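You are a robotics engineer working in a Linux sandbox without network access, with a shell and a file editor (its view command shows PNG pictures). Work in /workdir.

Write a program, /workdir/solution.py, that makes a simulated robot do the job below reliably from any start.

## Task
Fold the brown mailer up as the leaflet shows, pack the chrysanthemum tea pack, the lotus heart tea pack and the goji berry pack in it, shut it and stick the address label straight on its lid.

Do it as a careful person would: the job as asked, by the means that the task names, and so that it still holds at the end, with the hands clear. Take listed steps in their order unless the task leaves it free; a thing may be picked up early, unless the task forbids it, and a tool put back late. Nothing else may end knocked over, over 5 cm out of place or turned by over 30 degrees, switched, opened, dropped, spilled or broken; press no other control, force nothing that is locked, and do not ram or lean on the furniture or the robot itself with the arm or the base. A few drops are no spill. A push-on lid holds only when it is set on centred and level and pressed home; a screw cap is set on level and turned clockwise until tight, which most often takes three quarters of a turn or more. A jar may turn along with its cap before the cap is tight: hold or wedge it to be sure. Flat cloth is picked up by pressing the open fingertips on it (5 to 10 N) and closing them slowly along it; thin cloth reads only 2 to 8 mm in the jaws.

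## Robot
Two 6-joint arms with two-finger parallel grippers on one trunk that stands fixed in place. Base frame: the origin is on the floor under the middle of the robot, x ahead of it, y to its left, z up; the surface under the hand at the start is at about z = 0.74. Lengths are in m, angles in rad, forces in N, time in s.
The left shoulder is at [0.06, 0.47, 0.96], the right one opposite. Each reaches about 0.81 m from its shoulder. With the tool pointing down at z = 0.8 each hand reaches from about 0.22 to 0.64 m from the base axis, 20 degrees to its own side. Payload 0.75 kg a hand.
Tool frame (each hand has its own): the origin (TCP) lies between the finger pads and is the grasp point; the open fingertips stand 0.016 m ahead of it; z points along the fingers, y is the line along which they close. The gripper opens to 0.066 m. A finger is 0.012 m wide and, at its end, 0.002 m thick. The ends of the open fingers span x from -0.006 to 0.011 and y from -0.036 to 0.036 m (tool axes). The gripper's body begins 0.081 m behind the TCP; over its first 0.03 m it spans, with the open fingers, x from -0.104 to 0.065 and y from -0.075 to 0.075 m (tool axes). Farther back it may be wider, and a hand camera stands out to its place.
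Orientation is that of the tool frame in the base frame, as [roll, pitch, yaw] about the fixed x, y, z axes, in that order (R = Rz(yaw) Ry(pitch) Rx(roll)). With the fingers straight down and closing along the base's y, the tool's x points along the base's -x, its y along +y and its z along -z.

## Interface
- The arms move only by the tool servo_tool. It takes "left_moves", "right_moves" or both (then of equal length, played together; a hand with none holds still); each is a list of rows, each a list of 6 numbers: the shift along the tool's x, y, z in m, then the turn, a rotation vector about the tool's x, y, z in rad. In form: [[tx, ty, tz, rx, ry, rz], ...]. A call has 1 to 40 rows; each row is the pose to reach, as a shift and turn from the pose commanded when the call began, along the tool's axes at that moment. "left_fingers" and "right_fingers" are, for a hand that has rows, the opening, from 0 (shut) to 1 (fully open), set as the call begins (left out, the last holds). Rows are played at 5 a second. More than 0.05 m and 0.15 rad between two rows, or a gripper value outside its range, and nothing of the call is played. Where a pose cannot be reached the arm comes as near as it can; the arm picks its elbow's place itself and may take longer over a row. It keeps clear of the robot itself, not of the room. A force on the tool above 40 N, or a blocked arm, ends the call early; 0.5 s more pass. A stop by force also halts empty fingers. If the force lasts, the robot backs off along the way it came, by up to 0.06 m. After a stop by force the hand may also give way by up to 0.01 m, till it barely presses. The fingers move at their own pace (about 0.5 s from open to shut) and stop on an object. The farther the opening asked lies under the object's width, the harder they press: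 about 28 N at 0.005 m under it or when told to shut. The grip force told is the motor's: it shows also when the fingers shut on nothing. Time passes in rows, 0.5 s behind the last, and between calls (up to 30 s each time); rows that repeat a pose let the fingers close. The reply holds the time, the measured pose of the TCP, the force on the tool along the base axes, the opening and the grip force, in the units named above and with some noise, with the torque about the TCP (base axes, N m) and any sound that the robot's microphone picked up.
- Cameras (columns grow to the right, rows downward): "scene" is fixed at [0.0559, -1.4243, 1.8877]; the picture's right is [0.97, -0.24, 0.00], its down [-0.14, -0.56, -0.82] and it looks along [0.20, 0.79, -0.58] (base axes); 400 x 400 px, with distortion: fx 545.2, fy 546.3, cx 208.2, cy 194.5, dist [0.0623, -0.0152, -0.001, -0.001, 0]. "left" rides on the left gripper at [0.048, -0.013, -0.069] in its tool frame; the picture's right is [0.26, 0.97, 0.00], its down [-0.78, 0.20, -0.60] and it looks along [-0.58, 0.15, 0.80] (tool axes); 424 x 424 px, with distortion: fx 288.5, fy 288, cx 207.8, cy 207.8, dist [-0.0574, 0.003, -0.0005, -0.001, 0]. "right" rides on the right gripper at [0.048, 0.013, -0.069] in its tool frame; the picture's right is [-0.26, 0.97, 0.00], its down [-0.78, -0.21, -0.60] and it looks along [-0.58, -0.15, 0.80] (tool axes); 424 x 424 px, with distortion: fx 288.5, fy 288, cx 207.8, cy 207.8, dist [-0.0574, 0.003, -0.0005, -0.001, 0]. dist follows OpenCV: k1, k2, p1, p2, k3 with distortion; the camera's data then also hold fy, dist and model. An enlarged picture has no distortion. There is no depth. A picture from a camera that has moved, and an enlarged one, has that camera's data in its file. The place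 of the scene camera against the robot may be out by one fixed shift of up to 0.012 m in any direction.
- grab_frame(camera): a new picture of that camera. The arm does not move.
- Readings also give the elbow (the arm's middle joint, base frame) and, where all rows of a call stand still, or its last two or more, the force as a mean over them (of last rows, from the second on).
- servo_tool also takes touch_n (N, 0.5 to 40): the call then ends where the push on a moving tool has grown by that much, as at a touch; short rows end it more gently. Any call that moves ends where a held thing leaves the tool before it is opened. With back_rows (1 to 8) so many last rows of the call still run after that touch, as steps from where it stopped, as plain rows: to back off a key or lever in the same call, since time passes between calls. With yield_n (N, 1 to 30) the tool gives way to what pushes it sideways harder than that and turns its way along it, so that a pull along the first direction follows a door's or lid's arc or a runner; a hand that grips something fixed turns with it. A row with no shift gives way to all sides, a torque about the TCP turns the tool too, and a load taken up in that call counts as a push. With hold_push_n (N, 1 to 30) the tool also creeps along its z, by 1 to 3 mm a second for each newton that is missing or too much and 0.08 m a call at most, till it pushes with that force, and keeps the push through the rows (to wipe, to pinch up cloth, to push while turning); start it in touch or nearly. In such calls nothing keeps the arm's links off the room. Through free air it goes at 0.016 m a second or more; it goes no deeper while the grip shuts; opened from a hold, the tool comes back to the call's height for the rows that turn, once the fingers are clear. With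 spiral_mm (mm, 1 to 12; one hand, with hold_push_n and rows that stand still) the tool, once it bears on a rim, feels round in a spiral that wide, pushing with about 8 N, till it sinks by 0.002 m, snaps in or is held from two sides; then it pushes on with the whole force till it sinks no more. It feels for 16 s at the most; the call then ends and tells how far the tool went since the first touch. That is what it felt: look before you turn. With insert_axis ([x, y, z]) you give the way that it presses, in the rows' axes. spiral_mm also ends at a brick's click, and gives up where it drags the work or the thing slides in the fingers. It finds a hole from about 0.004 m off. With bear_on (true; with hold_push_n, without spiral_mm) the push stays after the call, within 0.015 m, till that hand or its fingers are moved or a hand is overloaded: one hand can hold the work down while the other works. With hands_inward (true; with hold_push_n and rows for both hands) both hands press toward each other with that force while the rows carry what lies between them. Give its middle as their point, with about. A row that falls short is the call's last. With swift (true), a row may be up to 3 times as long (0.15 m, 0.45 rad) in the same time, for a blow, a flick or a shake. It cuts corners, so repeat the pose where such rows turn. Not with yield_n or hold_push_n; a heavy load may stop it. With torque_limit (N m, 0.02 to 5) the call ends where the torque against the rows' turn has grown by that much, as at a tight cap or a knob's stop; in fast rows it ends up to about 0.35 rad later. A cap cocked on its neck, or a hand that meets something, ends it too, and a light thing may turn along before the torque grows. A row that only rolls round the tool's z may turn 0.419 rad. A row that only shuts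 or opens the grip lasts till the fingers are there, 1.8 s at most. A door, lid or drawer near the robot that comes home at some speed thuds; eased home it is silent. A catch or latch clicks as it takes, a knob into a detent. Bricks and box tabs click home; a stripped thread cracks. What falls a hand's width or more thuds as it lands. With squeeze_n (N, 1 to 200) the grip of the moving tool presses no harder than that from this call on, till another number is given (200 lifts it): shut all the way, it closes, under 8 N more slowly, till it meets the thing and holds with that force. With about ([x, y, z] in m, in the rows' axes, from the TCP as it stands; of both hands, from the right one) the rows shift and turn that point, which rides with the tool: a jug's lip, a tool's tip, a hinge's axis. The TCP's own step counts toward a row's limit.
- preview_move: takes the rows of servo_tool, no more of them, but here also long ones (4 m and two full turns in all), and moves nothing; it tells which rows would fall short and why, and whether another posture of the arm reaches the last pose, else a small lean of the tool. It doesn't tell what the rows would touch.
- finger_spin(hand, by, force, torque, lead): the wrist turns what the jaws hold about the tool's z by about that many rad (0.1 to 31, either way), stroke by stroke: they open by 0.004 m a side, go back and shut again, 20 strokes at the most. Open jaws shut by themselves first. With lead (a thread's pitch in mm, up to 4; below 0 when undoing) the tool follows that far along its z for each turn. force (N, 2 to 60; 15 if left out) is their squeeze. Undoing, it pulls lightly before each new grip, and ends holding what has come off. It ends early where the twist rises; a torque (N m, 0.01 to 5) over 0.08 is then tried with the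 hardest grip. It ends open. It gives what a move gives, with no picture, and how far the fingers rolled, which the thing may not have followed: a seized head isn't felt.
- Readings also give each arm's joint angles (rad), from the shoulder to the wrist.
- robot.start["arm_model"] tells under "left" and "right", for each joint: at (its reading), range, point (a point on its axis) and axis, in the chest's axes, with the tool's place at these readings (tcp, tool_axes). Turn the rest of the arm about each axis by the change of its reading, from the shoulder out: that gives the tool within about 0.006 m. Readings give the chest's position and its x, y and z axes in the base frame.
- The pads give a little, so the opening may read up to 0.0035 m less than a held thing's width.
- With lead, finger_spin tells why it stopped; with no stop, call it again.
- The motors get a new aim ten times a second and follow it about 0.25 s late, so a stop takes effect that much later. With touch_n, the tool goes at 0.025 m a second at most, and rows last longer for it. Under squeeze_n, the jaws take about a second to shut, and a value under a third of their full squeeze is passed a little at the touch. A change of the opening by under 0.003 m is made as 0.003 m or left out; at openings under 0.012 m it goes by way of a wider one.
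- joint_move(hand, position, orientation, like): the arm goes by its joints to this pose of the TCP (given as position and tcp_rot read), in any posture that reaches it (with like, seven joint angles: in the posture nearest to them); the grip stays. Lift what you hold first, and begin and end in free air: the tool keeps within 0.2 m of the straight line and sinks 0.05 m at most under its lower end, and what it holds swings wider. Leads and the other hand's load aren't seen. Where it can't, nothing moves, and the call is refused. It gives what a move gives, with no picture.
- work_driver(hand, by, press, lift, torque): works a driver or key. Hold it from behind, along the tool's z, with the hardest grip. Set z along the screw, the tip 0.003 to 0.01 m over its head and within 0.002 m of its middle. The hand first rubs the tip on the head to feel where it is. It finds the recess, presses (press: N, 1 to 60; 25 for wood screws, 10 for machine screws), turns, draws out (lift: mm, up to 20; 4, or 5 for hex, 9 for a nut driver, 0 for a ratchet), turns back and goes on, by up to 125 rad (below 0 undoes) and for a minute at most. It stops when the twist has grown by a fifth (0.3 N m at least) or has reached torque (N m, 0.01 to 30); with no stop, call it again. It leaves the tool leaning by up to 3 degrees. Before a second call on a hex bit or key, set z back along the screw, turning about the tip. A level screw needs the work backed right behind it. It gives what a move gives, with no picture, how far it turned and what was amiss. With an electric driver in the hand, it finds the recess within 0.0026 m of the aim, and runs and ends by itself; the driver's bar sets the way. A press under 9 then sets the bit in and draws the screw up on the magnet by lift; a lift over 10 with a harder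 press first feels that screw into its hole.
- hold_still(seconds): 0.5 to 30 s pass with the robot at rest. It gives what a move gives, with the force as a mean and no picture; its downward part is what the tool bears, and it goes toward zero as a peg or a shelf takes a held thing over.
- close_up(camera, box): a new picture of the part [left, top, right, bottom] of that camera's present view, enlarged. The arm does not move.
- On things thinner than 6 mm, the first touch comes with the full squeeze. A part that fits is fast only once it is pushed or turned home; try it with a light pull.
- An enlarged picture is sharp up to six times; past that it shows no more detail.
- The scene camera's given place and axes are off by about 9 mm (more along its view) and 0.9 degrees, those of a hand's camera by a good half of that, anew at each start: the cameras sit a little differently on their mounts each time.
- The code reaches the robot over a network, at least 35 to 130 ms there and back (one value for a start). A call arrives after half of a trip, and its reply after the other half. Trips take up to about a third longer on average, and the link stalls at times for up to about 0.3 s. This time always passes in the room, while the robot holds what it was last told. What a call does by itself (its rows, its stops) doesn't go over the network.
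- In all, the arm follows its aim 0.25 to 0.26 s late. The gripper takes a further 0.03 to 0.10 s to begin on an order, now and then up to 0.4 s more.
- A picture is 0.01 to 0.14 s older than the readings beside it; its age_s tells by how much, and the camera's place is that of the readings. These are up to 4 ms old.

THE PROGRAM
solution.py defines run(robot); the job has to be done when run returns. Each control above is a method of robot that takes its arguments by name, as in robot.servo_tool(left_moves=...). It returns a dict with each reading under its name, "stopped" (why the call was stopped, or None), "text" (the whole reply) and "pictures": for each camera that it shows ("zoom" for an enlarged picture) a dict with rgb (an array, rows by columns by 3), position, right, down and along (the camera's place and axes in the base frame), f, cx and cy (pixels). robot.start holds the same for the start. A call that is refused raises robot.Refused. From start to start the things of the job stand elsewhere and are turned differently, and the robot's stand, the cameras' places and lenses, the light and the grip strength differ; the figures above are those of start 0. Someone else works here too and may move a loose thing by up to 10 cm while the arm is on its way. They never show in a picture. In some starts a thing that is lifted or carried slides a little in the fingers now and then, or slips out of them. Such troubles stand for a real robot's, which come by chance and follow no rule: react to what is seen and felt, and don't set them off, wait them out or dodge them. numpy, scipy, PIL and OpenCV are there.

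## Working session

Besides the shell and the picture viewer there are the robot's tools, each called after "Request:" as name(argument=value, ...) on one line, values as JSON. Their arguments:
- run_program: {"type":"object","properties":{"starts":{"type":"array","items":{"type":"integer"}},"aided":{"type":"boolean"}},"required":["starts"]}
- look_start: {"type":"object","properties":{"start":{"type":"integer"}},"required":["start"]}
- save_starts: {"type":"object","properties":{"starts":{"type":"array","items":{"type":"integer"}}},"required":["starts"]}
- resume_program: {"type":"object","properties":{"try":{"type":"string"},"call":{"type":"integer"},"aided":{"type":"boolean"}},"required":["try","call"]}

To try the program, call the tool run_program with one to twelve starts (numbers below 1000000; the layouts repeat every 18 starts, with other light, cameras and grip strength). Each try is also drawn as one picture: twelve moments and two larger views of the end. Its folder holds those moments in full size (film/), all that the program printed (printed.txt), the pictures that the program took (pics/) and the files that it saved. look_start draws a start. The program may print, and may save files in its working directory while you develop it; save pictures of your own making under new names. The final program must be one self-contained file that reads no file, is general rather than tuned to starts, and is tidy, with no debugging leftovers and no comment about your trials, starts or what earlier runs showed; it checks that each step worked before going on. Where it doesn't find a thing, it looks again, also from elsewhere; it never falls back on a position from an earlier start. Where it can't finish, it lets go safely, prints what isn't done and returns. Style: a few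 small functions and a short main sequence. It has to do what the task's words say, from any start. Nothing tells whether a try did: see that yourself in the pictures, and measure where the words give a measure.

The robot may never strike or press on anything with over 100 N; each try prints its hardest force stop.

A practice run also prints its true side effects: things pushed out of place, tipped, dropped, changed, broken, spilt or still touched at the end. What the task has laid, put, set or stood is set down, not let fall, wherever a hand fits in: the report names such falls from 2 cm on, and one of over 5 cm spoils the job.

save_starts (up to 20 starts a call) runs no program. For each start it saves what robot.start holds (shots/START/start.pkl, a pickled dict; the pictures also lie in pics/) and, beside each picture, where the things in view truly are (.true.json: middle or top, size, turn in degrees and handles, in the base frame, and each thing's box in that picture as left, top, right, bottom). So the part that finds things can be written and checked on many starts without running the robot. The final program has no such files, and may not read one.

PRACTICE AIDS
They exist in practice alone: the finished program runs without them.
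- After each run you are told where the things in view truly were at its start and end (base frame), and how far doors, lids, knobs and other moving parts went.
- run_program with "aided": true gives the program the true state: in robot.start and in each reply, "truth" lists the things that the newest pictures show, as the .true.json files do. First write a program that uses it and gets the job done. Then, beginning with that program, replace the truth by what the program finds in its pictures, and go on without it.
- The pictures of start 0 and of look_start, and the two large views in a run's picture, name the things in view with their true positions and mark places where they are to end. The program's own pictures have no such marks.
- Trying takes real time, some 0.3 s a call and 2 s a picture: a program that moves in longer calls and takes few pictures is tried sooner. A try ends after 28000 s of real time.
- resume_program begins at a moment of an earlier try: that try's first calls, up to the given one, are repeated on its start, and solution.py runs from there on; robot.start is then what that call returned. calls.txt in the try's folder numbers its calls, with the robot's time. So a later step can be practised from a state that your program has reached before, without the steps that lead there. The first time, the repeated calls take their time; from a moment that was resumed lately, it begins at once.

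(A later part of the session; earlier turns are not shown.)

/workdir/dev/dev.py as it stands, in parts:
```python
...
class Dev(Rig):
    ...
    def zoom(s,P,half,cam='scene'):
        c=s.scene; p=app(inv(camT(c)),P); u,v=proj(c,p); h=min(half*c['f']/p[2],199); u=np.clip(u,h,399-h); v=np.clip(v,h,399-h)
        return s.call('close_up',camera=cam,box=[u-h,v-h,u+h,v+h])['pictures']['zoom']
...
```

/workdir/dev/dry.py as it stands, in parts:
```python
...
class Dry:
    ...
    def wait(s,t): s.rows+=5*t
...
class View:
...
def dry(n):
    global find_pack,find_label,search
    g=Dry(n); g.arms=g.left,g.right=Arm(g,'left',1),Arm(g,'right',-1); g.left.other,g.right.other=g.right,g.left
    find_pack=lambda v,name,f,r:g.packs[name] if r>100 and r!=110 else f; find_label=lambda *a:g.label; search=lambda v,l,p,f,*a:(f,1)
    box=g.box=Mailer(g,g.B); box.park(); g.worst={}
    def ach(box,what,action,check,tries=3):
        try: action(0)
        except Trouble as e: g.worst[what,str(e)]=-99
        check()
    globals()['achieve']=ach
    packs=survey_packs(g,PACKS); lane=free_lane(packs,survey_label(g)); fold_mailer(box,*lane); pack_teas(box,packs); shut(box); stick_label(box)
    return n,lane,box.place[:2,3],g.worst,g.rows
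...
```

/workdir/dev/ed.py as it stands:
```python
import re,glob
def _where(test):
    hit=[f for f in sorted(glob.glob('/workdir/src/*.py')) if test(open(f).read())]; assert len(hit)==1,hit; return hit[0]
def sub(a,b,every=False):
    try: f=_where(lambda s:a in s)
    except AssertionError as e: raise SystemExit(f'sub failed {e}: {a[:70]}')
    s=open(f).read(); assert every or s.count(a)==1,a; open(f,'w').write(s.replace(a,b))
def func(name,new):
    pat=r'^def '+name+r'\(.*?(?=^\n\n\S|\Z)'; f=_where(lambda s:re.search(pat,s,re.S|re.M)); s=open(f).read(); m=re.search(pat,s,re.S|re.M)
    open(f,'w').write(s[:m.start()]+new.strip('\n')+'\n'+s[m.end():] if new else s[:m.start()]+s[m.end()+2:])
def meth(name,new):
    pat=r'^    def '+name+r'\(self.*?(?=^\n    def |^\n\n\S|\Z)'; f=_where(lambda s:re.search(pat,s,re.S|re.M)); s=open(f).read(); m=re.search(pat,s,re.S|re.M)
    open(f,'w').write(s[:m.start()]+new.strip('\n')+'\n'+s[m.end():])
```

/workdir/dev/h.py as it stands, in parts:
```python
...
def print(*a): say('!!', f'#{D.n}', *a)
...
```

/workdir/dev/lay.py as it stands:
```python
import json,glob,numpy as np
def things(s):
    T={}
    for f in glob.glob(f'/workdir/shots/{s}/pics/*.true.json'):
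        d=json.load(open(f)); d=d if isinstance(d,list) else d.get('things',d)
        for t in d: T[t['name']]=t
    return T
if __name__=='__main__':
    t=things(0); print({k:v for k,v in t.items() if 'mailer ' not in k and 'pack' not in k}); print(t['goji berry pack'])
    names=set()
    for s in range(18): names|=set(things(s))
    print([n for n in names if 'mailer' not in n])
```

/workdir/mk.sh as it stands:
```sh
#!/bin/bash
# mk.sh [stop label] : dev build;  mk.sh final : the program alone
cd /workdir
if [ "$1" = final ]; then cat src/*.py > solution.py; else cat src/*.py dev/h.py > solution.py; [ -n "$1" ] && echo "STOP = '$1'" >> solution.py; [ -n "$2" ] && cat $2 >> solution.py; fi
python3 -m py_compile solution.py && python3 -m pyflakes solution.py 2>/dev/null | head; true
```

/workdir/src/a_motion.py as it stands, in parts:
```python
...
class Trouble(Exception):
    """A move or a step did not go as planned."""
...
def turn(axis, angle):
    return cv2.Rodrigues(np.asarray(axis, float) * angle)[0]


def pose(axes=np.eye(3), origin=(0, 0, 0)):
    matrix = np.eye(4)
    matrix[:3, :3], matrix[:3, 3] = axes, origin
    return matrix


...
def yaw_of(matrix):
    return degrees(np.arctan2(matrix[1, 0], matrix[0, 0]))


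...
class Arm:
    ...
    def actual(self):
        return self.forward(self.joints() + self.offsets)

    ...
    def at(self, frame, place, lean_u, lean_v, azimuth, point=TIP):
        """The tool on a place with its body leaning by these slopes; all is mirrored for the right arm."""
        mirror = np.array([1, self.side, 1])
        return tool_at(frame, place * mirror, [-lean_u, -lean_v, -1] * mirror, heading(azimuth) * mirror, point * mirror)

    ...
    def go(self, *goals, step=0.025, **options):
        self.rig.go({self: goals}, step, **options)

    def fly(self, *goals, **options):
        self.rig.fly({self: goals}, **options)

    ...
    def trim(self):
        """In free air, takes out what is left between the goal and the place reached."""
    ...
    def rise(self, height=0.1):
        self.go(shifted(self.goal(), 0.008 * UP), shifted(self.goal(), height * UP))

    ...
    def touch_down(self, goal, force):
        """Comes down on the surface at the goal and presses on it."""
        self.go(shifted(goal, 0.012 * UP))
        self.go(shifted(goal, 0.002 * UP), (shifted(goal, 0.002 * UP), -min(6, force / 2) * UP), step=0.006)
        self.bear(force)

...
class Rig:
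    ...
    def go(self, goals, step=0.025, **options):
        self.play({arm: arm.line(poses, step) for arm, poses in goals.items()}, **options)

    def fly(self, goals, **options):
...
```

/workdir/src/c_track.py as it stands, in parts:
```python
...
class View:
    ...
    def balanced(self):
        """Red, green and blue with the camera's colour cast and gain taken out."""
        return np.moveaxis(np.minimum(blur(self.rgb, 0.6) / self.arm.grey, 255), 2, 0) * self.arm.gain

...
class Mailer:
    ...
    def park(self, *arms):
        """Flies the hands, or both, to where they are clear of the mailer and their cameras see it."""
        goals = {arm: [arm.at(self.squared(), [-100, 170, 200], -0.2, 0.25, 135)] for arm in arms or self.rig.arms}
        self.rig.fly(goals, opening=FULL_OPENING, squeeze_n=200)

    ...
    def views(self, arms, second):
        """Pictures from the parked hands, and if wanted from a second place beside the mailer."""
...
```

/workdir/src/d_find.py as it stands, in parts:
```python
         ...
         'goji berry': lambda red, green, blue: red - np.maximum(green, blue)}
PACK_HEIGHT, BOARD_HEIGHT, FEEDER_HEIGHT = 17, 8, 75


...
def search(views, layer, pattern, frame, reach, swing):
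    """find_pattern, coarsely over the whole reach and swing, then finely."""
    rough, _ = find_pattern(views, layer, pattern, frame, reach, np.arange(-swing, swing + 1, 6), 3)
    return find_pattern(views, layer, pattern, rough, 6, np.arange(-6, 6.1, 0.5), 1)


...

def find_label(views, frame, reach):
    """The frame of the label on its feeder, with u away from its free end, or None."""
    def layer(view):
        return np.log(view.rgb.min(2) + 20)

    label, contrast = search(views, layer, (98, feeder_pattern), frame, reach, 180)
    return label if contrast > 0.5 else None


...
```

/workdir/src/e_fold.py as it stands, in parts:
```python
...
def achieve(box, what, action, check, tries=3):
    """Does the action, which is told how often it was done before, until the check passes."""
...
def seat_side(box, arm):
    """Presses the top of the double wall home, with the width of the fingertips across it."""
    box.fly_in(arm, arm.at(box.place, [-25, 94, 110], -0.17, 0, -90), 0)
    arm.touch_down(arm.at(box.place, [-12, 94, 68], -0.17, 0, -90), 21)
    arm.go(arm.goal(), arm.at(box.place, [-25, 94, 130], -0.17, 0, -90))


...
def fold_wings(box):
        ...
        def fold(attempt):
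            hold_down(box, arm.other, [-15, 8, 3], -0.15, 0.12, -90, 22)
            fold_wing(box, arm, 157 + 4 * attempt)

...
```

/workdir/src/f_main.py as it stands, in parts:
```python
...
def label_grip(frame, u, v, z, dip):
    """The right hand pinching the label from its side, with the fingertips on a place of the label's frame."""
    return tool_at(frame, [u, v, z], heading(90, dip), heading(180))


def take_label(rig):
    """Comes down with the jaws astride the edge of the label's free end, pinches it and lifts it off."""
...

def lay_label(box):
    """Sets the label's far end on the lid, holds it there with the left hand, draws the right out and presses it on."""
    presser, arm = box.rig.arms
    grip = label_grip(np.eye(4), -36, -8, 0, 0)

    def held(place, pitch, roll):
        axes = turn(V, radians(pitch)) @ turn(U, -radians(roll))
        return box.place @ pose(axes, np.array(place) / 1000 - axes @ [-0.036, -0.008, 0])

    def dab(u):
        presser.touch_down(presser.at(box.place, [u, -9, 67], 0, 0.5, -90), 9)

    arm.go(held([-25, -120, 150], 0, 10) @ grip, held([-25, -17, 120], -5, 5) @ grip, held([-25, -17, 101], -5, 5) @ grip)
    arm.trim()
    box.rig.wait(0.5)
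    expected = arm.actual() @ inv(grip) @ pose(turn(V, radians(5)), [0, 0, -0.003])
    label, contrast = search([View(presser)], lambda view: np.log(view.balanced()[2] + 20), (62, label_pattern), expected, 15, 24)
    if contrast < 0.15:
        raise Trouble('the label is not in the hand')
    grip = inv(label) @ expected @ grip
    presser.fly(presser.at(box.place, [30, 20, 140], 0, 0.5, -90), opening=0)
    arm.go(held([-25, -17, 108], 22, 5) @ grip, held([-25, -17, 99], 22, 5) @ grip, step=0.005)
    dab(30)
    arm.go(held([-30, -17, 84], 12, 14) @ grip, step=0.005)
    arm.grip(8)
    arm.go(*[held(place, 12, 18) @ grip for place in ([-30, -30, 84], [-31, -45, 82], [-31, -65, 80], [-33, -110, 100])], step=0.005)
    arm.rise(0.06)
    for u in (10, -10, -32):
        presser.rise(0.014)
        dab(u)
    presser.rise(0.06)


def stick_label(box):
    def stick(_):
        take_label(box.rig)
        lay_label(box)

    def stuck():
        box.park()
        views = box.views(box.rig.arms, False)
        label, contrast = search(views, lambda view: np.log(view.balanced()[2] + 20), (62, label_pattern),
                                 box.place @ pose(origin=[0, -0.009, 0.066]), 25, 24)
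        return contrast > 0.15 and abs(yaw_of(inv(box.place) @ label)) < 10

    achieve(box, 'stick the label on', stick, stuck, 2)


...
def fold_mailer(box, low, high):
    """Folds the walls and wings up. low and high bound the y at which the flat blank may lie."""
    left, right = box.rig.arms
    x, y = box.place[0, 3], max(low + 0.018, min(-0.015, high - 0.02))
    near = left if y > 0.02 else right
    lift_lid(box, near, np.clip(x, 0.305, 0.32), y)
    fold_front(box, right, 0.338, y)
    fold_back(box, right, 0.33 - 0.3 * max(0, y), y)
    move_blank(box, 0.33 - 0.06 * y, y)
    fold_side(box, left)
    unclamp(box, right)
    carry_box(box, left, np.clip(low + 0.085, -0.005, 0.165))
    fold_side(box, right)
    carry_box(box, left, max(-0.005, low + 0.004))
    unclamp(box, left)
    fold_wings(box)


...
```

View /workdir/pics/a.png

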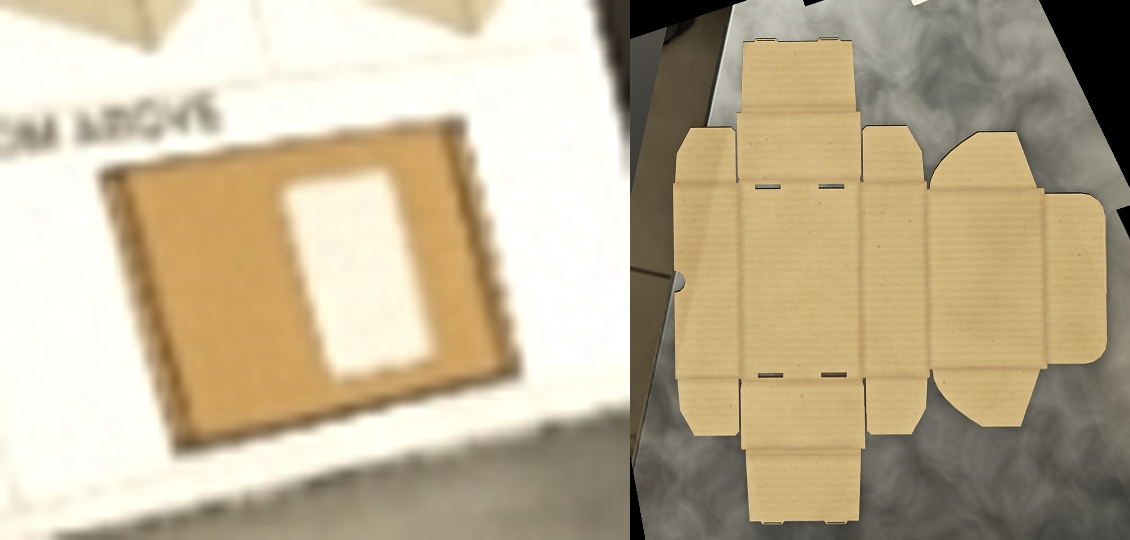

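```bash
cd /workdir && python3 - <<'E'
import cv2,numpy as np
H=cv2.getPerspectiveTransform(np.float32([[100,172],[466,117],[522,377],[175,455]]),np.float32([[60.5,99.7],[60.5,-99.7],[-60.5,-99.7],[-60.5,99.7]]))
p=cv2.perspectiveTransform(np.float32([[[280,185],[388,168],[436,360],[332,382]]]),H)[0]; print(p.round(1),p.mean(0))
E
python3 - <<'E'
import cv2,glob,numpy as np,json
fs=sorted(glob.glob('/workdir/runs/00[1-9]*/pics/*zoom.png')); print(len(fs))
ims=[cv2.resize(cv2.imread(f),(200,200)) for f in fs[:18]]
for i,m in enumerate(ims): cv2.putText(m,str(i),(3,20),0,.7,(0,0,255),2)
ims+=[ims[0]*0]*(-len(ims)%6)
cv2.imwrite('/workdir/pics/a.png',np.vstack([np.hstack(ims[i:i+6]) for i in range(0,len(ims),6)]))
print([f[14:] for f in fs[:18]])
E
```

```text
[[ 43.9  11.4]
 [ 43.7 -49. ]
 [-44.2 -51.5]
 [-44.1   9.1]] [ -0.18924332 -19.990173  ]
32
['002_start4/pics/001_zoom.png', '002_start4/pics/002_zoom.png', '002_start4/pics/003_zoom.png', '002_start4/pics/004_zoom.png', '002_start4/pics/005_zoom.png', '002_start4/pics/006_zoom.png', '002_start4/pics/007_zoom.png', '002_start4/pics/008_zoom.png', '003_start4/pics/008_zoom.png', '003_start4/pics/009_zoom.png', '003_start4/pics/011_zoom.png', '003_start4/pics/012_zoom.png', '003_start4/pics/014_zoom.png', '003_start4/pics/016_zoom.png', '005_start16/pics/004_zoom.png', '005_start16/pics/005_zoom.png', '005_start16/pics/006_zoom.png', '005_start16/pics/007_zoom.png']
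```

View /workdir/pics/a.png

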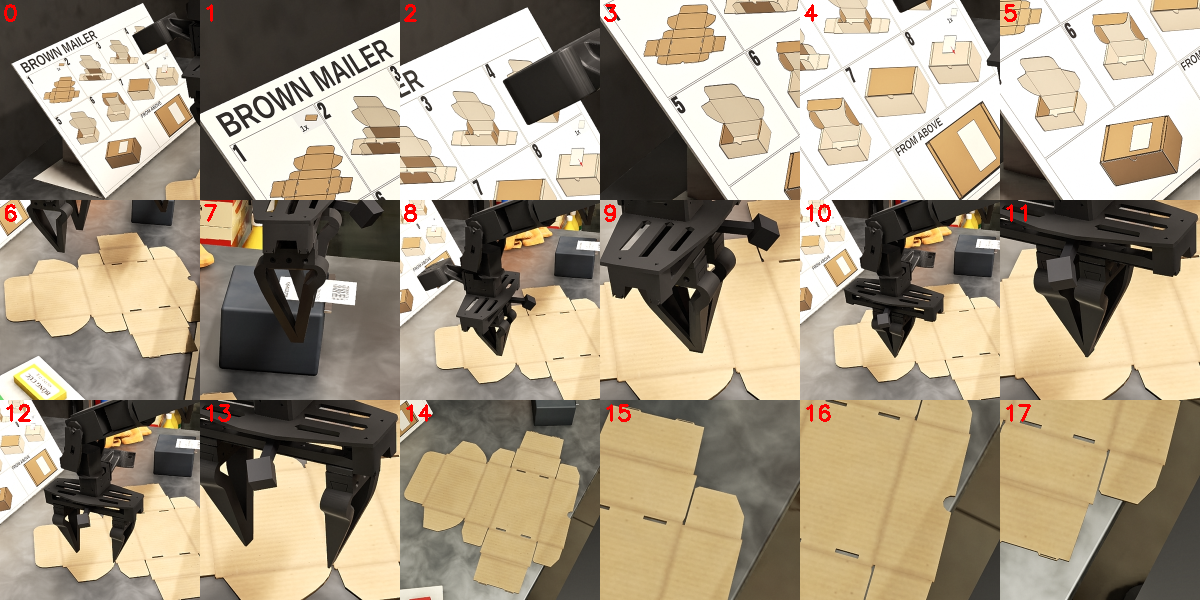

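```bash
cd /workdir; cat > /tmp/e4.py <<'E'
from ed import *
sub("PACK_HEIGHT, BOARD_HEIGHT, FEEDER_HEIGHT = 17, 8, 75", "PACK_HEIGHT, BOARD_HEIGHT, FEEDER_HEIGHT = 17, 8, 75\nLABEL_ON_LID = pose(origin=[0, -0.02, 0.066])")
sub('''def find_label(views, frame, reach):''', '''def find_loose_label(views, frame, reach):
    """The frame of the label, if it shows against the brown lid near this frame, or None."""
    label, contrast = search(views, lambda view: np.log(view.balanced()[2] + 20), (62, label_pattern), frame, reach, 24)
    return label if contrast > 0.17 else None


def find_label(views, frame, reach):''')
func('lay_label', '''
def lay_label(box):
    """Sets the label's far end on the lid, holds it there with the left hand, draws the right out and presses it on."""
    presser, arm = box.rig.arms
    goal, grip = box.place @ LABEL_ON_LID, label_grip(np.eye(4), -36, -8, 0, 0)

    def held(place, pitch, roll):
        axes = turn(V, radians(pitch)) @ turn(U, -radians(roll))
        return goal @ pose(axes, np.array(place) / 1000 - axes @ [-0.036, -0.008, 0])

    def dab(u):
        presser.touch_down(presser.at(goal, [u, 0, 1], 0, 0.5, -90), 9)

    arm.go(held([-25, -100, 84], 0, 10) @ grip, held([-25, -8, 54], -5, 5) @ grip, held([-25, -8, 35], -5, 5) @ grip)
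    arm.trim()
    box.rig.wait(0.5)
    expected = arm.actual() @ inv(grip) @ pose(turn(V, radians(5)), [0, 0, -0.003])
    label = find_loose_label([View(presser)], expected, 15)
    if label is None:
        raise Trouble('the label is not in the hand')
    grip = inv(label) @ expected @ grip
    presser.fly(presser.at(goal, [30, 30, 75], 0, 0.5, -90), opening=0)
    arm.go(held([-27, -8, 42], 22, 5) @ grip, held([-27, -8, 33], 22, 5) @ grip, step=0.005)
    dab(30)
    arm.go(held([-32, -8, 18], 12, 14) @ grip, step=0.005)
    arm.grip(8)
    arm.go(*[held(place, 12, 18) @ grip for place in ([-32, -21, 18], [-33, -36, 16], [-33, -56, 15], [-35, -80, 34])], step=0.005)
    arm.rise(0.06)
    for u in (37, 18, 6, -6, -18, -28, -37):
        presser.rise(0.014)
        dab(u)
    presser.rise(0.06)
''')
func('stick_label', '''
def stick_label(box):
    def stick(_):
        take_label(box.rig)
        lay_label(box)

    def stuck():
        box.park()
        label = find_loose_label(box.views(box.rig.arms, False), box.place @ LABEL_ON_LID, 25)
        return label is not None and abs(yaw_of(inv(box.place) @ label)) < 10

    achieve(box, 'stick the label on', stick, stuck, 2)
''')
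sub("157 + 4 * attempt", "159 + 4 * attempt")
sub("-0.17, 0, -90)", "-0.24, 0, -90)", True)
sub("max(-0.005, low + 0.004)", "max(-0.005, low + 0.014)")
E
PYTHONPATH=$PYTHONPATH:dev python3 /tmp/e4.py; ./mk.sh; python3 dev/dry.py 0 4 6 9 10 12 2>&1 | tail -22 | cut -c1-150
```

```text
0:[-112,0]-5 4:[-40,78]-5 6:[64,148]78 9:[99,138]113 10:[63,108]77 12:[-167,-33]-5 rows 2980.5
lift_front hands ALL 14..14
park<ach l.BOX f- tuck 0.0 ALL 5..6
take_label r.feeder ALL 4..4
prise r.reach 4:10
fold_front_ear r.platform 9:2 6:3
fold_wing r.label 6:8 10:8
overfold_back r.reach 9:8
overfold_back r.joint1+ 9:5
fold_back_ear r.feeder 9:5
wrap_side r.reach 9:4
wrap_side r.joint1+ 9:6
hold_down<fold r.reach 9:11
leave<fold_wings r.reach 9:8
park<leave r.reach 9:12
lay_label r.feeder 10:2
fold_back_ear l.packs 12:6
```

Request:
run_program(starts=[2,3,8,10,13,14], aided=true)

```text
start 2: the program ran to its end; ended at 981 s after 590 calls; force stops 0; side effects: none; picture: runs/072_start2/film.png
truly, at the start (base frame, m): brown mailer middle [0.311, -0.026, 0.741], turned -106.0 degrees; chrysanthemum tea pack middle [0.526, 0.383, 0.756], turned 103.0 degrees; brown mailer inside top [0.315, -0.027, 0.743], turned -106.0 degrees; lotus heart tea pack middle [0.44, 0.367, 0.756], turned 96.0 degrees; goji berry pack middle [0.353, 0.352, 0.756], turned 102.0 degrees; address label middle [0.331, -0.409, 0.815], turned -109.0 degrees; brown mailer front wall middle [0.223, -0.001, 0.741], turned to 0.0 degrees (shut 90.0, open 0.0); brown mailer left inner wall middle [0.365, 0.169, 0.742], turned to -0.0 degrees (shut 90.0, open 0.0); brown mailer right outer wall middle [0.276, -0.152, 0.741], turned to 0.0 degrees (shut 90.0, open 0.0); brown mailer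 back wall middle [0.4, -0.05, 0.741], turned to -0.0 degrees (shut 90.0, open 0.0); brown mailer left wall top middle [0.356, 0.135, 0.742], turned to -0.0 degrees (shut 90.0, open 0.0); brown mailer right wall top middle [0.267, -0.186, 0.741], turned to -0.0 degrees (shut 90.0, open 0.0); brown mailer right back ear middle [0.366, -0.167, 0.741], turned to 0.0 degrees (shut 90.0, open 0.0); brown mailer left outer wall middle [0.346, 0.101, 0.741], turned to 0.0 degrees (shut 90.0, open 0.0); brown mailer right inner wall middle [0.257, -0.22, 0.741], turned to -0.0 degrees (shut 90.0, open 0.0); tea board middle [0.44, 0.367, 0.744], turned 100.0 degrees
truly, at the end (base frame, m): address label middle [0.34, -0.045, 0.806], turned -86.0 degrees; brown mailer right wall top middle [0.33, -0.108, 0.806], turned to 91.0 degrees (shut 90.0, open 0.0); brown mailer left wall top middle [0.338, 0.082, 0.806], turned to 90.8 degrees (shut 90.0, open 0.0); brown mailer right outer wall middle [0.33, -0.111, 0.774], turned to 89.6 degrees (shut 90.0, open 0.0); brown mailer right lid wing middle [0.331, -0.1, 0.78], turned to 89.8 degrees (shut 90.0, open 0.0); brown mailer right inner wall middle [0.33, -0.104, 0.774], turned to 88.4 degrees (shut 90.0, open 0.0); brown mailer left lid wing middle [0.339, 0.074, 0.78], turned to 90.2 degrees (shut 90.0, open 0.0); brown mailer left outer wall middle [0.338, 0.086, 0.774], turned to 89.6 degrees (shut 90.0, open 0.0); brown mailer left inner wall middle [0.338, 0.079, 0.774], turned to 88.5 degrees (shut 90.0, open 0.0); brown mailer lid middle [0.335, -0.013, 0.804], turned to 91.5 degrees (shut 90.0, open 0.0); brown mailer front wall middle [0.275, -0.01, 0.774], turned to 89.4 degrees (shut 90.0, open 0.0); brown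 mailer back wall middle [0.392, -0.015, 0.774], turned to 90.8 degrees (shut 90.0, open 0.0); label feeder middle [0.372, -0.415, 0.777], turned -107.0 degrees; tea board middle [0.44, 0.367, 0.744], turned 100.0 degrees
truly, parts that move: brown mailer front wall turns from 90 (shut) to 0 (open) degrees: 0 at the start, 0 to 146.1 on the way, 89.4 at the end; brown mailer left inner wall turns from 90 (shut) to 0 (open) degrees: -0 at the start, -0 to 109.3 on the way, 88.5 at the end; brown mailer right outer wall turns from 90 (shut) to 0 (open) degrees: 0 at the start, 0 to 90.4 on the way, 89.6 at the end; brown mailer back wall turns from 90 (shut) to 0 (open) degrees: -0 at the start, -0 to 152.2 on the way, 90.8 at the end; brown mailer left wall top turns from 90 (shut) to 0 (open) degrees: -0 at the start, -0.4 to 99.3 on the way, 90.8 at the end; brown mailer right wall top turns from 90 (shut) to 0 (open) degrees: -0 at the start, -0 to 99.3 on the way, 91 at the end; brown mailer right back ear turns from 90 (shut) to 0 (open) degrees: 0 at the start, -41.1 to 162.4 on the way, 89.5 at the end; brown mailer left outer wall turns from 90 (shut) to 0 (open) degrees: 0 at the start, -0.2 to 90.4 on the way, 89.6 at the end

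start 3: the program ran to its end; ended at 977 s after 564 calls; force stops 0; side effects: none; picture: runs/072_start3/film.png
truly, at the start (base frame, m): brown mailer middle [0.328, -0.001, 0.741], turned -94.0 degrees; chrysanthemum tea pack middle [0.521, 0.203, 0.756], turned -4.0 degrees; brown mailer inside top [0.332, -0.001, 0.743], turned -94.0 degrees; lotus heart tea pack middle [0.532, 0.29, 0.756], turned -11.0 degrees; goji berry pack middle [0.543, 0.378, 0.756], turned -5.0 degrees; address label middle [0.382, -0.39, 0.815], turned -79.0 degrees; brown mailer left inner wall middle [0.34, 0.201, 0.742], turned to -0.0 degrees (shut 90.0, open 0.0); brown mailer left wall top middle [0.338, 0.165, 0.742], turned to -0.0 degrees (shut 90.0, open 0.0); brown mailer left outer wall middle [0.336, 0.13, 0.741], turned to 0.0 degrees (shut 90.0, open 0.0); brown mailer right front ear middle [0.23, -0.117, 0.741], turned to -0.0 degrees (shut 90.0, open 0.0); brown mailer right outer wall middle [0.32, -0.132, 0.741], turned to 0.0 degrees (shut 90.0, open 0.0); brown mailer front wall middle [0.237, 0.005, 0.741], turned to 0.0 degrees (shut 90.0, open 0.0); brown mailer right wall top middle [0.318, -0.168, 0.741], turned to -0.0 degrees (shut 90.0, open 0.0); brown mailer left back ear middle [0.425, 0.114, 0.741], turned to 0.0 degrees (shut 90.0, open 0.0); brown mailer left front ear middle [0.245, 0.125, 0.741], turned to -0.0 degrees (shut 90.0, open 0.0); brown mailer right inner wall middle [0.316, -0.203, 0.741], turned to -0.0 degrees (shut 90.0, open 0.0)
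truly, at the end (base frame, m): address label middle [0.382, -0.39, 0.815], turned -79.0 degrees; brown mailer left wall top middle [0.249, -0.117, 0.807], turned to 88.8 degrees (shut 90.0, open 0.0); brown mailer lid middle [0.312, -0.189, 0.804], turned to 91.5 degrees (shut 90.0, open 0.0); brown mailer left lid wing middle [0.255, -0.123, 0.78], turned to 89.1 degrees (shut 90.0, open 0.0); brown mailer front wall middle [0.267, -0.228, 0.774], turned to 89.6 degrees (shut 90.0, open 0.0); brown mailer tuck flap middle [0.269, -0.226, 0.773], turned to 88.1 degrees (shut 90.0, open 0.0); brown mailer left inner wall middle [0.252, -0.12, 0.775], turned to 90.6 degrees (shut 90.0, open 0.0); brown mailer left outer wall middle [0.247, -0.115, 0.774], turned to 89.6 degrees (shut 90.0, open 0.0); brown mailer right wall top middle [0.374, -0.261, 0.806], turned to 93.1 degrees (shut 90.0, open 0.0); brown mailer back wall middle [0.356, -0.151, 0.774], turned to 90.8 degrees (shut 90.0, open 0.0); brown mailer right lid wing middle [0.369, -0.254, 0.78], turned to 90.3 degrees (shut 90.0, open 0.0); brown mailer right inner wall middle [0.371, -0.258, 0.774], turned to 86.2 degrees (shut 90.0, open 0.0); brown mailer right outer wall middle [0.376, -0.264, 0.774], turned to 89.6 degrees (shut 90.0, open 0.0); label feeder middle [0.422, -0.383, 0.777], turned -79.0 degrees; tea board middle [0.532, 0.29, 0.744], turned -7.0 degrees
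truly, parts that move: brown mailer left inner wall turns from 90 (shut) to 0 (open) degrees: -0 at the start, -0 to 109.3 on the way, 90.6 at the end; brown mailer left wall top turns from 90 (shut) to 0 (open) degrees: -0 at the start, -0.3 to 99.3 on the way, 88.8 at the end; brown mailer left outer wall turns from 90 (shut) to 0 (open) degrees: 0 at the start, -0.1 to 90.4 on the way, 89.6 at the end; brown mailer right front ear turns from 90 (shut) to 0 (open) degrees: -0 at the start, -27.9 to 154.2 on the way, 89.5 at the end; brown mailer right outer wall turns from 90 (shut) to 0 (open) degrees: 0 at the start, 0 to 90.4 on the way, 89.6 at the end; brown mailer front wall turns from 90 (shut) to 0 (open) degrees: 0 at the start, 0 to 147 on the way, 89.6 at the end; brown mailer right wall top turns from 90 (shut) to 0 (open) degrees: -0 at the start, -0 to 99.3 on the way, 93.1 at the end; brown mailer left back ear turns from 90 (shut) to 0 (open) degrees: 0 at the start, -54.8 to 161.8 on the way, 89.5 at the end

start 8: the program ran to its end; ended at 996 s after 573 calls; force stops 0; side effects: none; picture: runs/072_start8/film.png
truly, at the start (base frame, m): brown mailer middle [0.319, 0.044, 0.741], turned -71.0 degrees; chrysanthemum tea pack middle [0.597, 0.312, 0.756], turned 80.0 degrees; brown mailer inside top [0.323, 0.045, 0.743], turned -71.0 degrees; lotus heart tea pack middle [0.511, 0.332, 0.756], turned 73.0 degrees; goji berry pack middle [0.426, 0.352, 0.756], turned 79.0 degrees; address label middle [0.387, -0.363, 0.815], turned -96.0 degrees; tea board middle [0.511, 0.332, 0.744], turned 77.0 degrees; brown mailer front wall middle [0.233, 0.013, 0.741], turned to 0.0 degrees (shut 90.0, open 0.0); brown mailer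 left lid wing middle [0.454, 0.209, 0.741], turned to 0.0 degrees (shut 90.0, open 0.0); brown mailer right front ear middle [0.275, -0.101, 0.741], turned to -0.0 degrees (shut 90.0, open 0.0); brown mailer right outer wall middle [0.363, -0.08, 0.741], turned to 0.0 degrees (shut 90.0, open 0.0); brown mailer left back ear middle [0.364, 0.188, 0.741], turned to 0.0 degrees (shut 90.0, open 0.0); brown mailer right wall top middle [0.375, -0.114, 0.741], turned to -0.0 degrees (shut 90.0, open 0.0); brown mailer left inner wall middle [0.252, 0.234, 0.742], turned to -0.0 degrees (shut 90.0, open 0.0); brown mailer back wall middle [0.406, 0.074, 0.741], turned to -0.0 degrees (shut 90.0, open 0.0); brown mailer right back ear middle [0.445, -0.041, 0.741], turned to 0.0 degrees (shut 90.0, open 0.0)
truly, at the end (base frame, m): address label middle [0.387, -0.363, 0.815], turned -96.0 degrees; brown mailer lid middle [0.302, -0.185, 0.813], turned to 83.1 degrees (shut 90.0, open 0.0); brown mailer left wall top middle [0.247, -0.108, 0.807], turned to 89.7 degrees (shut 90.0, open 0.0); brown mailer tuck flap middle [0.255, -0.218, 0.791], turned to 95.6 degrees (shut 90.0, open 0.0); brown mailer left lid wing middle [0.25, -0.115, 0.789], turned to 88.9 degrees (shut 90.0, open 0.0); brown mailer front wall middle [0.252, -0.22, 0.774], turned to 89.7 degrees (shut 90.0, open 0.0); brown mailer left inner wall middle [0.249, -0.111, 0.775], turned to 89.6 degrees (shut 90.0, open 0.0); brown mailer left outer wall middle [0.245, -0.105, 0.774], turned to 89.6 degrees (shut 90.0, open 0.0); brown mailer right wall top middle [0.355, -0.265, 0.806], turned to 94.6 degrees (shut 90.0, open 0.0); brown mailer right lid wing middle [0.349, -0.259, 0.789], turned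 to 89.0 degrees (shut 90.0, open 0.0); brown mailer back wall middle [0.349, -0.153, 0.774], turned to 90.2 degrees (shut 90.0, open 0.0); brown mailer right inner wall middle [0.353, -0.261, 0.774], turned to 84.8 degrees (shut 90.0, open 0.0); brown mailer right outer wall middle [0.357, -0.267, 0.774], turned to 89.6 degrees (shut 90.0, open 0.0); label feeder middle [0.427, -0.368, 0.777], turned -96.0 degrees; tea board middle [0.511, 0.332, 0.744], turned 77.0 degrees
truly, parts that move: brown mailer front wall turns from 90 (shut) to 0 (open) degrees: 0 at the start, 0 to 146.3 on the way, 89.7 at the end; brown mailer left lid wing turns from 90 (shut) to 0 (open) degrees: 0 at the start, -0.1 to 157.9 on the way, 88.9 at the end; brown mailer right front ear turns from 90 (shut) to 0 (open) degrees: -0 at the start, -27.4 to 156.8 on the way, 89.5 at the end; brown mailer right outer wall turns from 90 (shut) to 0 (open) degrees: 0 at the start, 0 to 90.4 on the way, 89.6 at the end; brown mailer left back ear turns from 90 (shut) to 0 (open) degrees: 0 at the start, -54.5 to 161.8 on the way, 89.5 at the end; brown mailer right wall top turns from 90 (shut) to 0 (open) degrees: -0 at the start, -0 to 99.4 on the way, 94.6 at the end; brown mailer left inner wall turns from 90 (shut) to 0 (open) degrees: -0 at the start, -0 to 109 on the way, 89.6 at the end; brown mailer back wall turns from 90 (shut) to 0 (open) degrees: -0 at the start, -0 to 156.3 on the way, 90.2 at the end

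start 10: the program ran to its end; ended at 317 s after 191 calls; force stops 1, the hardest at 40 N; side effects: none; picture: runs/072_start10/film.png
truly, at the start (base frame, m): brown mailer middle [0.288, 0.102, 0.741], turned -101.0 degrees; chrysanthemum tea pack middle [0.497, 0.476, 0.756], turned 108.0 degrees; brown mailer inside top [0.292, 0.101, 0.743], turned -101.0 degrees; lotus heart tea pack middle [0.411, 0.454, 0.756], turned 101.0 degrees; goji berry pack middle [0.326, 0.432, 0.756], turned 107.0 degrees; brown mailer right outer wall middle [0.264, -0.027, 0.741], turned to 0.0 degrees (shut 90.0, open 0.0); brown mailer right back ear middle [0.355, -0.034, 0.741], turned to 0.0 degrees (shut 90.0, open 0.0); brown mailer right wall top middle [0.258, -0.062, 0.741], turned to -0.0 degrees (shut 90.0, open 0.0); brown mailer back wall middle [0.378, 0.085, 0.741], turned to -0.0 degrees (shut 90.0, open 0.0); brown mailer right front ear middle [0.177, -0.001, 0.741], turned to -0.0 degrees (shut 90.0, open 0.0); brown mailer right inner wall middle [0.251, -0.097, 0.741], turned to -0.0 degrees (shut 90.0, open 0.0); brown mailer front wall middle [0.199, 0.118, 0.741], turned to -0.0 degrees (shut 90.0, open 0.0); brown mailer right lid wing middle [0.447, -0.041, 0.741], turned to 0.0 degrees (shut 90.0, open 0.0); brown mailer lid middle [0.467, 0.068, 0.741], turned to -0.0 degrees (shut 90.0, open 0.0); brown mailer left outer wall middle [0.312, 0.23, 0.741], turned to 0.0 degrees (shut 90.0, open 0.0); brown mailer left back ear middle [0.399, 0.204, 0.741], turned to 0.0 degrees (shut 90.0, open 0.0)
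truly, at the end (base frame, m): brown mailer middle [0.285, 0.019, 0.742], turned -90.0 degrees; chrysanthemum tea pack middle [0.497, 0.476, 0.756], turned 108.0 degrees; brown mailer inside top [0.289, 0.019, 0.743], turned -90.0 degrees; lotus heart tea pack middle [0.411, 0.454, 0.756], turned 101.0 degrees; goji berry pack middle [0.326, 0.432, 0.756], turned 107.0 degrees; brown mailer right front ear middle [0.194, -0.102, 0.742], turned to 0.0 degrees (shut 90.0, open 0.0); brown mailer left back ear middle [0.373, 0.14, 0.752], turned to -0.0 degrees (shut 90.0, open 0.0); brown mailer left outer wall middle [0.285, 0.15, 0.742], turned to 0.0 degrees (shut 90.0, open 0.0); brown mailer left lid wing middle [0.459, 0.13, 0.784], turned to 0.0 degrees (shut 90.0, open 0.0); brown mailer right wall top middle [0.284, -0.148, 0.742], turned to 0.2 degrees (shut 90.0, open 0.0); brown mailer right inner wall middle [0.284, -0.183, 0.742], turned to -0.0 degrees (shut 90.0, open 0.0); brown mailer left wall top middle [0.285, 0.186, 0.742], turned to 0.3 degrees (shut 90.0, open 0.0); brown mailer back wall middle [0.374, 0.019, 0.753], turned to 20.4 degrees (shut 90.0, open 0.0); brown mailer right outer wall middle [0.284, -0.112, 0.742], turned to 0.0 degrees (shut 90.0, open 0.0); brown mailer lid middle [0.459, 0.019, 0.784], turned to -0.6 degrees (shut 90.0, open 0.0); brown mailer left inner wall middle [0.285, 0.221, 0.742], turned to -0.0 degrees (shut 90.0, open 0.0)
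truly, parts that move: brown mailer right outer wall turns from 90 (shut) to 0 (open) degrees: 0 at the start, 0 to 0.1 on the way, 0 at the end; brown mailer right back ear turns from 90 (shut) to 0 (open) degrees: 0 at the start, 0 to 0 on the way, -0 at the end; brown mailer right wall top turns from 90 (shut) to 0 (open) degrees: -0 at the start, -0 to 0.2 on the way, 0.2 at the end; brown mailer back wall turns from 90 (shut) to 0 (open) degrees: -0 at the start, -0 to 93.6 on the way, 20.4 at the end; brown mailer right front ear turns from 90 (shut) to 0 (open) degrees: -0 at the start, -0 to -0 on the way, 0 at the end; brown mailer right inner wall turns from 90 (shut) to 0 (open) degrees: -0 at the start, -0 to -0 on the way, -0 at the end; brown mailer front wall turns from 90 (shut) to 0 (open) degrees: -0 at the start, -0.3 to 0.1 on the way, 0.1 at the end; brown mailer right lid wing turns from 90 (shut) to 0 (open) degrees: 0 at the start, 0 to 3.9 on the way, 1.4 at the end

start 13: the program ran to its end; ended at 988 s after 571 calls; force stops 0; side effects: none; picture: runs/072_start13/film.png
truly, at the start (base frame, m): brown mailer middle [0.325, -0.067, 0.741], turned -100.0 degrees; chrysanthemum tea pack middle [0.461, 0.272, 0.756], turned -2.0 degrees; brown mailer inside top [0.329, -0.067, 0.743], turned -100.0 degrees; lotus heart tea pack middle [0.469, 0.359, 0.756], turned -9.0 degrees; goji berry pack middle [0.477, 0.447, 0.756], turned -3.0 degrees; address label middle [0.309, -0.412, 0.815], turned -70.0 degrees; tea board middle [0.469, 0.359, 0.744], turned -5.0 degrees; brown mailer front wall middle [0.235, -0.051, 0.741], turned to 0.0 degrees (shut 90.0, open 0.0); brown mailer right front ear middle [0.216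, -0.171, 0.741], turned to -0.0 degrees (shut 90.0, open 0.0); brown mailer right outer wall middle [0.303, -0.196, 0.741], turned to 0.0 degrees (shut 90.0, open 0.0); brown mailer back wall middle [0.415, -0.082, 0.741], turned to -0.0 degrees (shut 90.0, open 0.0); brown mailer left inner wall middle [0.358, 0.133, 0.742], turned to -0.0 degrees (shut 90.0, open 0.0); brown mailer left front ear middle [0.256, 0.068, 0.741], turned to -0.0 degrees (shut 90.0, open 0.0); brown mailer left outer wall middle [0.347, 0.063, 0.741], turned to 0.0 degrees (shut 90.0, open 0.0); brown mailer right wall top middle [0.297, -0.231, 0.741], turned to -0.0 degrees (shut 90.0, open 0.0); brown mailer right back ear middle [0.394, -0.201, 0.741], turned to 0.0 degrees (shut 90.0, open 0.0)
truly, at the end (base frame, m): address label middle [0.309, -0.412, 0.815], turned -70.0 degrees; brown mailer left wall top middle [0.247, -0.104, 0.806], turned to 91.3 degrees (shut 90.0, open 0.0); brown mailer lid middle [0.311, -0.175, 0.804], turned to 91.3 degrees (shut 90.0, open 0.0); brown mailer left lid wing middle [0.253, -0.109, 0.78], turned to 89.1 degrees (shut 90.0, open 0.0); brown mailer front wall middle [0.267, -0.215, 0.774], turned to 89.4 degrees (shut 90.0, open 0.0); brown mailer tuck flap middle [0.269, -0.213, 0.773], turned to 88.3 degrees (shut 90.0, open 0.0); brown mailer left inner wall middle [0.25, -0.107, 0.774], turned to 88.1 degrees (shut 90.0, open 0.0); brown mailer left outer wall middle [0.245, -0.102, 0.774], turned to 89.6 degrees (shut 90.0, open 0.0); brown mailer right wall top middle [0.375, -0.246, 0.806], turned to 94.4 degrees (shut 90.0, open 0.0); brown mailer back wall middle [0.354, -0.136, 0.774], turned to 90.9 degrees (shut 90.0, open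 0.0); brown mailer right lid wing middle [0.369, -0.238, 0.78], turned to 91.3 degrees (shut 90.0, open 0.0); brown mailer right inner wall middle [0.372, -0.243, 0.774], turned to 85.0 degrees (shut 90.0, open 0.0); brown mailer right outer wall middle [0.377, -0.248, 0.774], turned to 89.6 degrees (shut 90.0, open 0.0); label feeder middle [0.347, -0.398, 0.777], turned -70.0 degrees; tea board middle [0.469, 0.359, 0.744], turned -5.0 degrees
truly, parts that move: brown mailer front wall turns from 90 (shut) to 0 (open) degrees: 0 at the start, 0 to 146.3 on the way, 89.4 at the end; brown mailer right front ear turns from 90 (shut) to 0 (open) degrees: -0 at the start, -27.1 to 154.5 on the way, 89.5 at the end; brown mailer right outer wall turns from 90 (shut) to 0 (open) degrees: 0 at the start, 0 to 90.4 on the way, 89.6 at the end; brown mailer back wall turns from 90 (shut) to 0 (open) degrees: -0 at the start, -0 to 154.7 on the way, 90.9 at the end; brown mailer left inner wall turns from 90 (shut) to 0 (open) degrees: -0 at the start, -0.7 to 108.1 on the way, 88.1 at the end; brown mailer left front ear turns from 90 (shut) to 0 (open) degrees: -0 at the start, -27.1 to 158.5 on the way, 89.5 at the end; brown mailer left outer wall turns from 90 (shut) to 0 (open) degrees: 0 at the start, -0.2 to 90.4 on the way, 89.6 at the end; brown mailer right wall top turns from 90 (shut) to 0 (open) degrees: -0 at the start, -0 to 99.3 on the way, 94.4 at the end

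start 14: the program ran to its end; ended at 1019 s after 620 calls; force stops 0; side effects: none; picture: runs/072_start14/film.png
truly, at the start (base frame, m): brown mailer middle [0.298, -0.014, 0.741], turned -102.0 degrees; chrysanthemum tea pack middle [0.44, 0.478, 0.756], turned -162.0 degrees; brown mailer inside top [0.302, -0.015, 0.743], turned -102.0 degrees; lotus heart tea pack middle [0.463, 0.393, 0.756], turned -169.0 degrees; goji berry pack middle [0.486, 0.308, 0.756], turned -163.0 degrees; address label middle [0.322, -0.411, 0.815], turned -72.0 degrees; tea board middle [0.463, 0.393, 0.744], turned -165.0 degrees; brown mailer left inner wall middle [0.341, 0.184, 0.742], turned to -0.0 degrees (shut 90.0, open 0.0); brown mailer left wall top middle [0.334, 0.149, 0.742], turned to -0.0 degrees (shut 90.0, open 0.0); brown mailer front wall middle [0.209, 0.006, 0.741], turned to 0.0 degrees (shut 90.0, open 0.0); brown mailer back wall middle [0.388, -0.033, 0.741], turned to -0.0 degrees (shut 90.0, open 0.0); brown mailer right outer wall middle [0.27, -0.142, 0.741], turned to 0.0 degrees (shut 90.0, open 0.0); brown mailer right front ear middle [0.184, -0.113, 0.741], turned to -0.0 degrees (shut 90.0, open 0.0); brown mailer left outer wall middle [0.326, 0.114, 0.741], turned to 0.0 degrees (shut 90.0, open 0.0); brown mailer right back ear middle [0.36, -0.151, 0.741], turned to 0.0 degrees (shut 90.0, open 0.0); brown mailer right wall top middle [0.262, -0.177, 0.741], turned to -0.0 degrees (shut 90.0, open 0.0)
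truly, at the end (base frame, m): address label middle [0.32, -0.03, 0.806], turned -96.0 degrees; brown mailer right wall top middle [0.315, -0.103, 0.806], turned to 94.2 degrees (shut 90.0, open 0.0); brown mailer left wall top middle [0.328, 0.087, 0.807], turned to 88.4 degrees (shut 90.0, open 0.0); brown mailer right outer wall middle [0.315, -0.106, 0.774], turned to 89.6 degrees (shut 90.0, open 0.0); brown mailer right lid wing middle [0.317, -0.094, 0.78], turned to 92.1 degrees (shut 90.0, open 0.0); brown mailer right inner wall middle [0.315, -0.099, 0.774], turned to 85.2 degrees (shut 90.0, open 0.0); brown mailer left lid wing middle [0.328, 0.078, 0.78], turned to 91.0 degrees (shut 90.0, open 0.0); brown mailer left outer wall middle [0.328, 0.09, 0.774], turned to 89.6 degrees (shut 90.0, open 0.0); brown mailer left inner wall middle [0.328, 0.083, 0.775], turned to 91.0 degrees (shut 90.0, open 0.0); brown mailer lid middle [0.322, -0.008, 0.804], turned to 91.4 degrees (shut 90.0, open 0.0); brown mailer front wall middle [0.262, -0.004, 0.774], turned to 89.4 degrees (shut 90.0, open 0.0); brown mailer back wall middle [0.38, -0.012, 0.774], turned to 90.9 degrees (shut 90.0, open 0.0); label feeder middle [0.359, -0.395, 0.777], turned -74.0 degrees; tea board middle [0.463, 0.393, 0.744], turned -165.0 degrees
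truly, parts that move: brown mailer left inner wall turns from 90 (shut) to 0 (open) degrees: -0 at the start, -0.2 to 109.5 on the way, 91 at the end; brown mailer left wall top turns from 90 (shut) to 0 (open) degrees: -0 at the start, -0.3 to 99.2 on the way, 88.4 at the end; brown mailer front wall turns from 90 (shut) to 0 (open) degrees: 0 at the start, 0 to 145.7 on the way, 89.4 at the end; brown mailer back wall turns from 90 (shut) to 0 (open) degrees: -0 at the start, -0 to 157.2 on the way, 90.9 at the end; brown mailer right outer wall turns from 90 (shut) to 0 (open) degrees: 0 at the start, 0 to 90.5 on the way, 89.6 at the end; brown mailer right front ear turns from 90 (shut) to 0 (open) degrees: -0 at the start, -25.6 to 160.9 on the way, 89.5 at the end; brown mailer left outer wall turns from 90 (shut) to 0 (open) degrees: 0 at the start, -0.2 to 90.4 on the way, 89.6 at the end; brown mailer right back ear turns from 90 (shut) to 0 (open) degrees: 0 at the start, -57.5 to 163.7 on the way, 89.5 at the end
```

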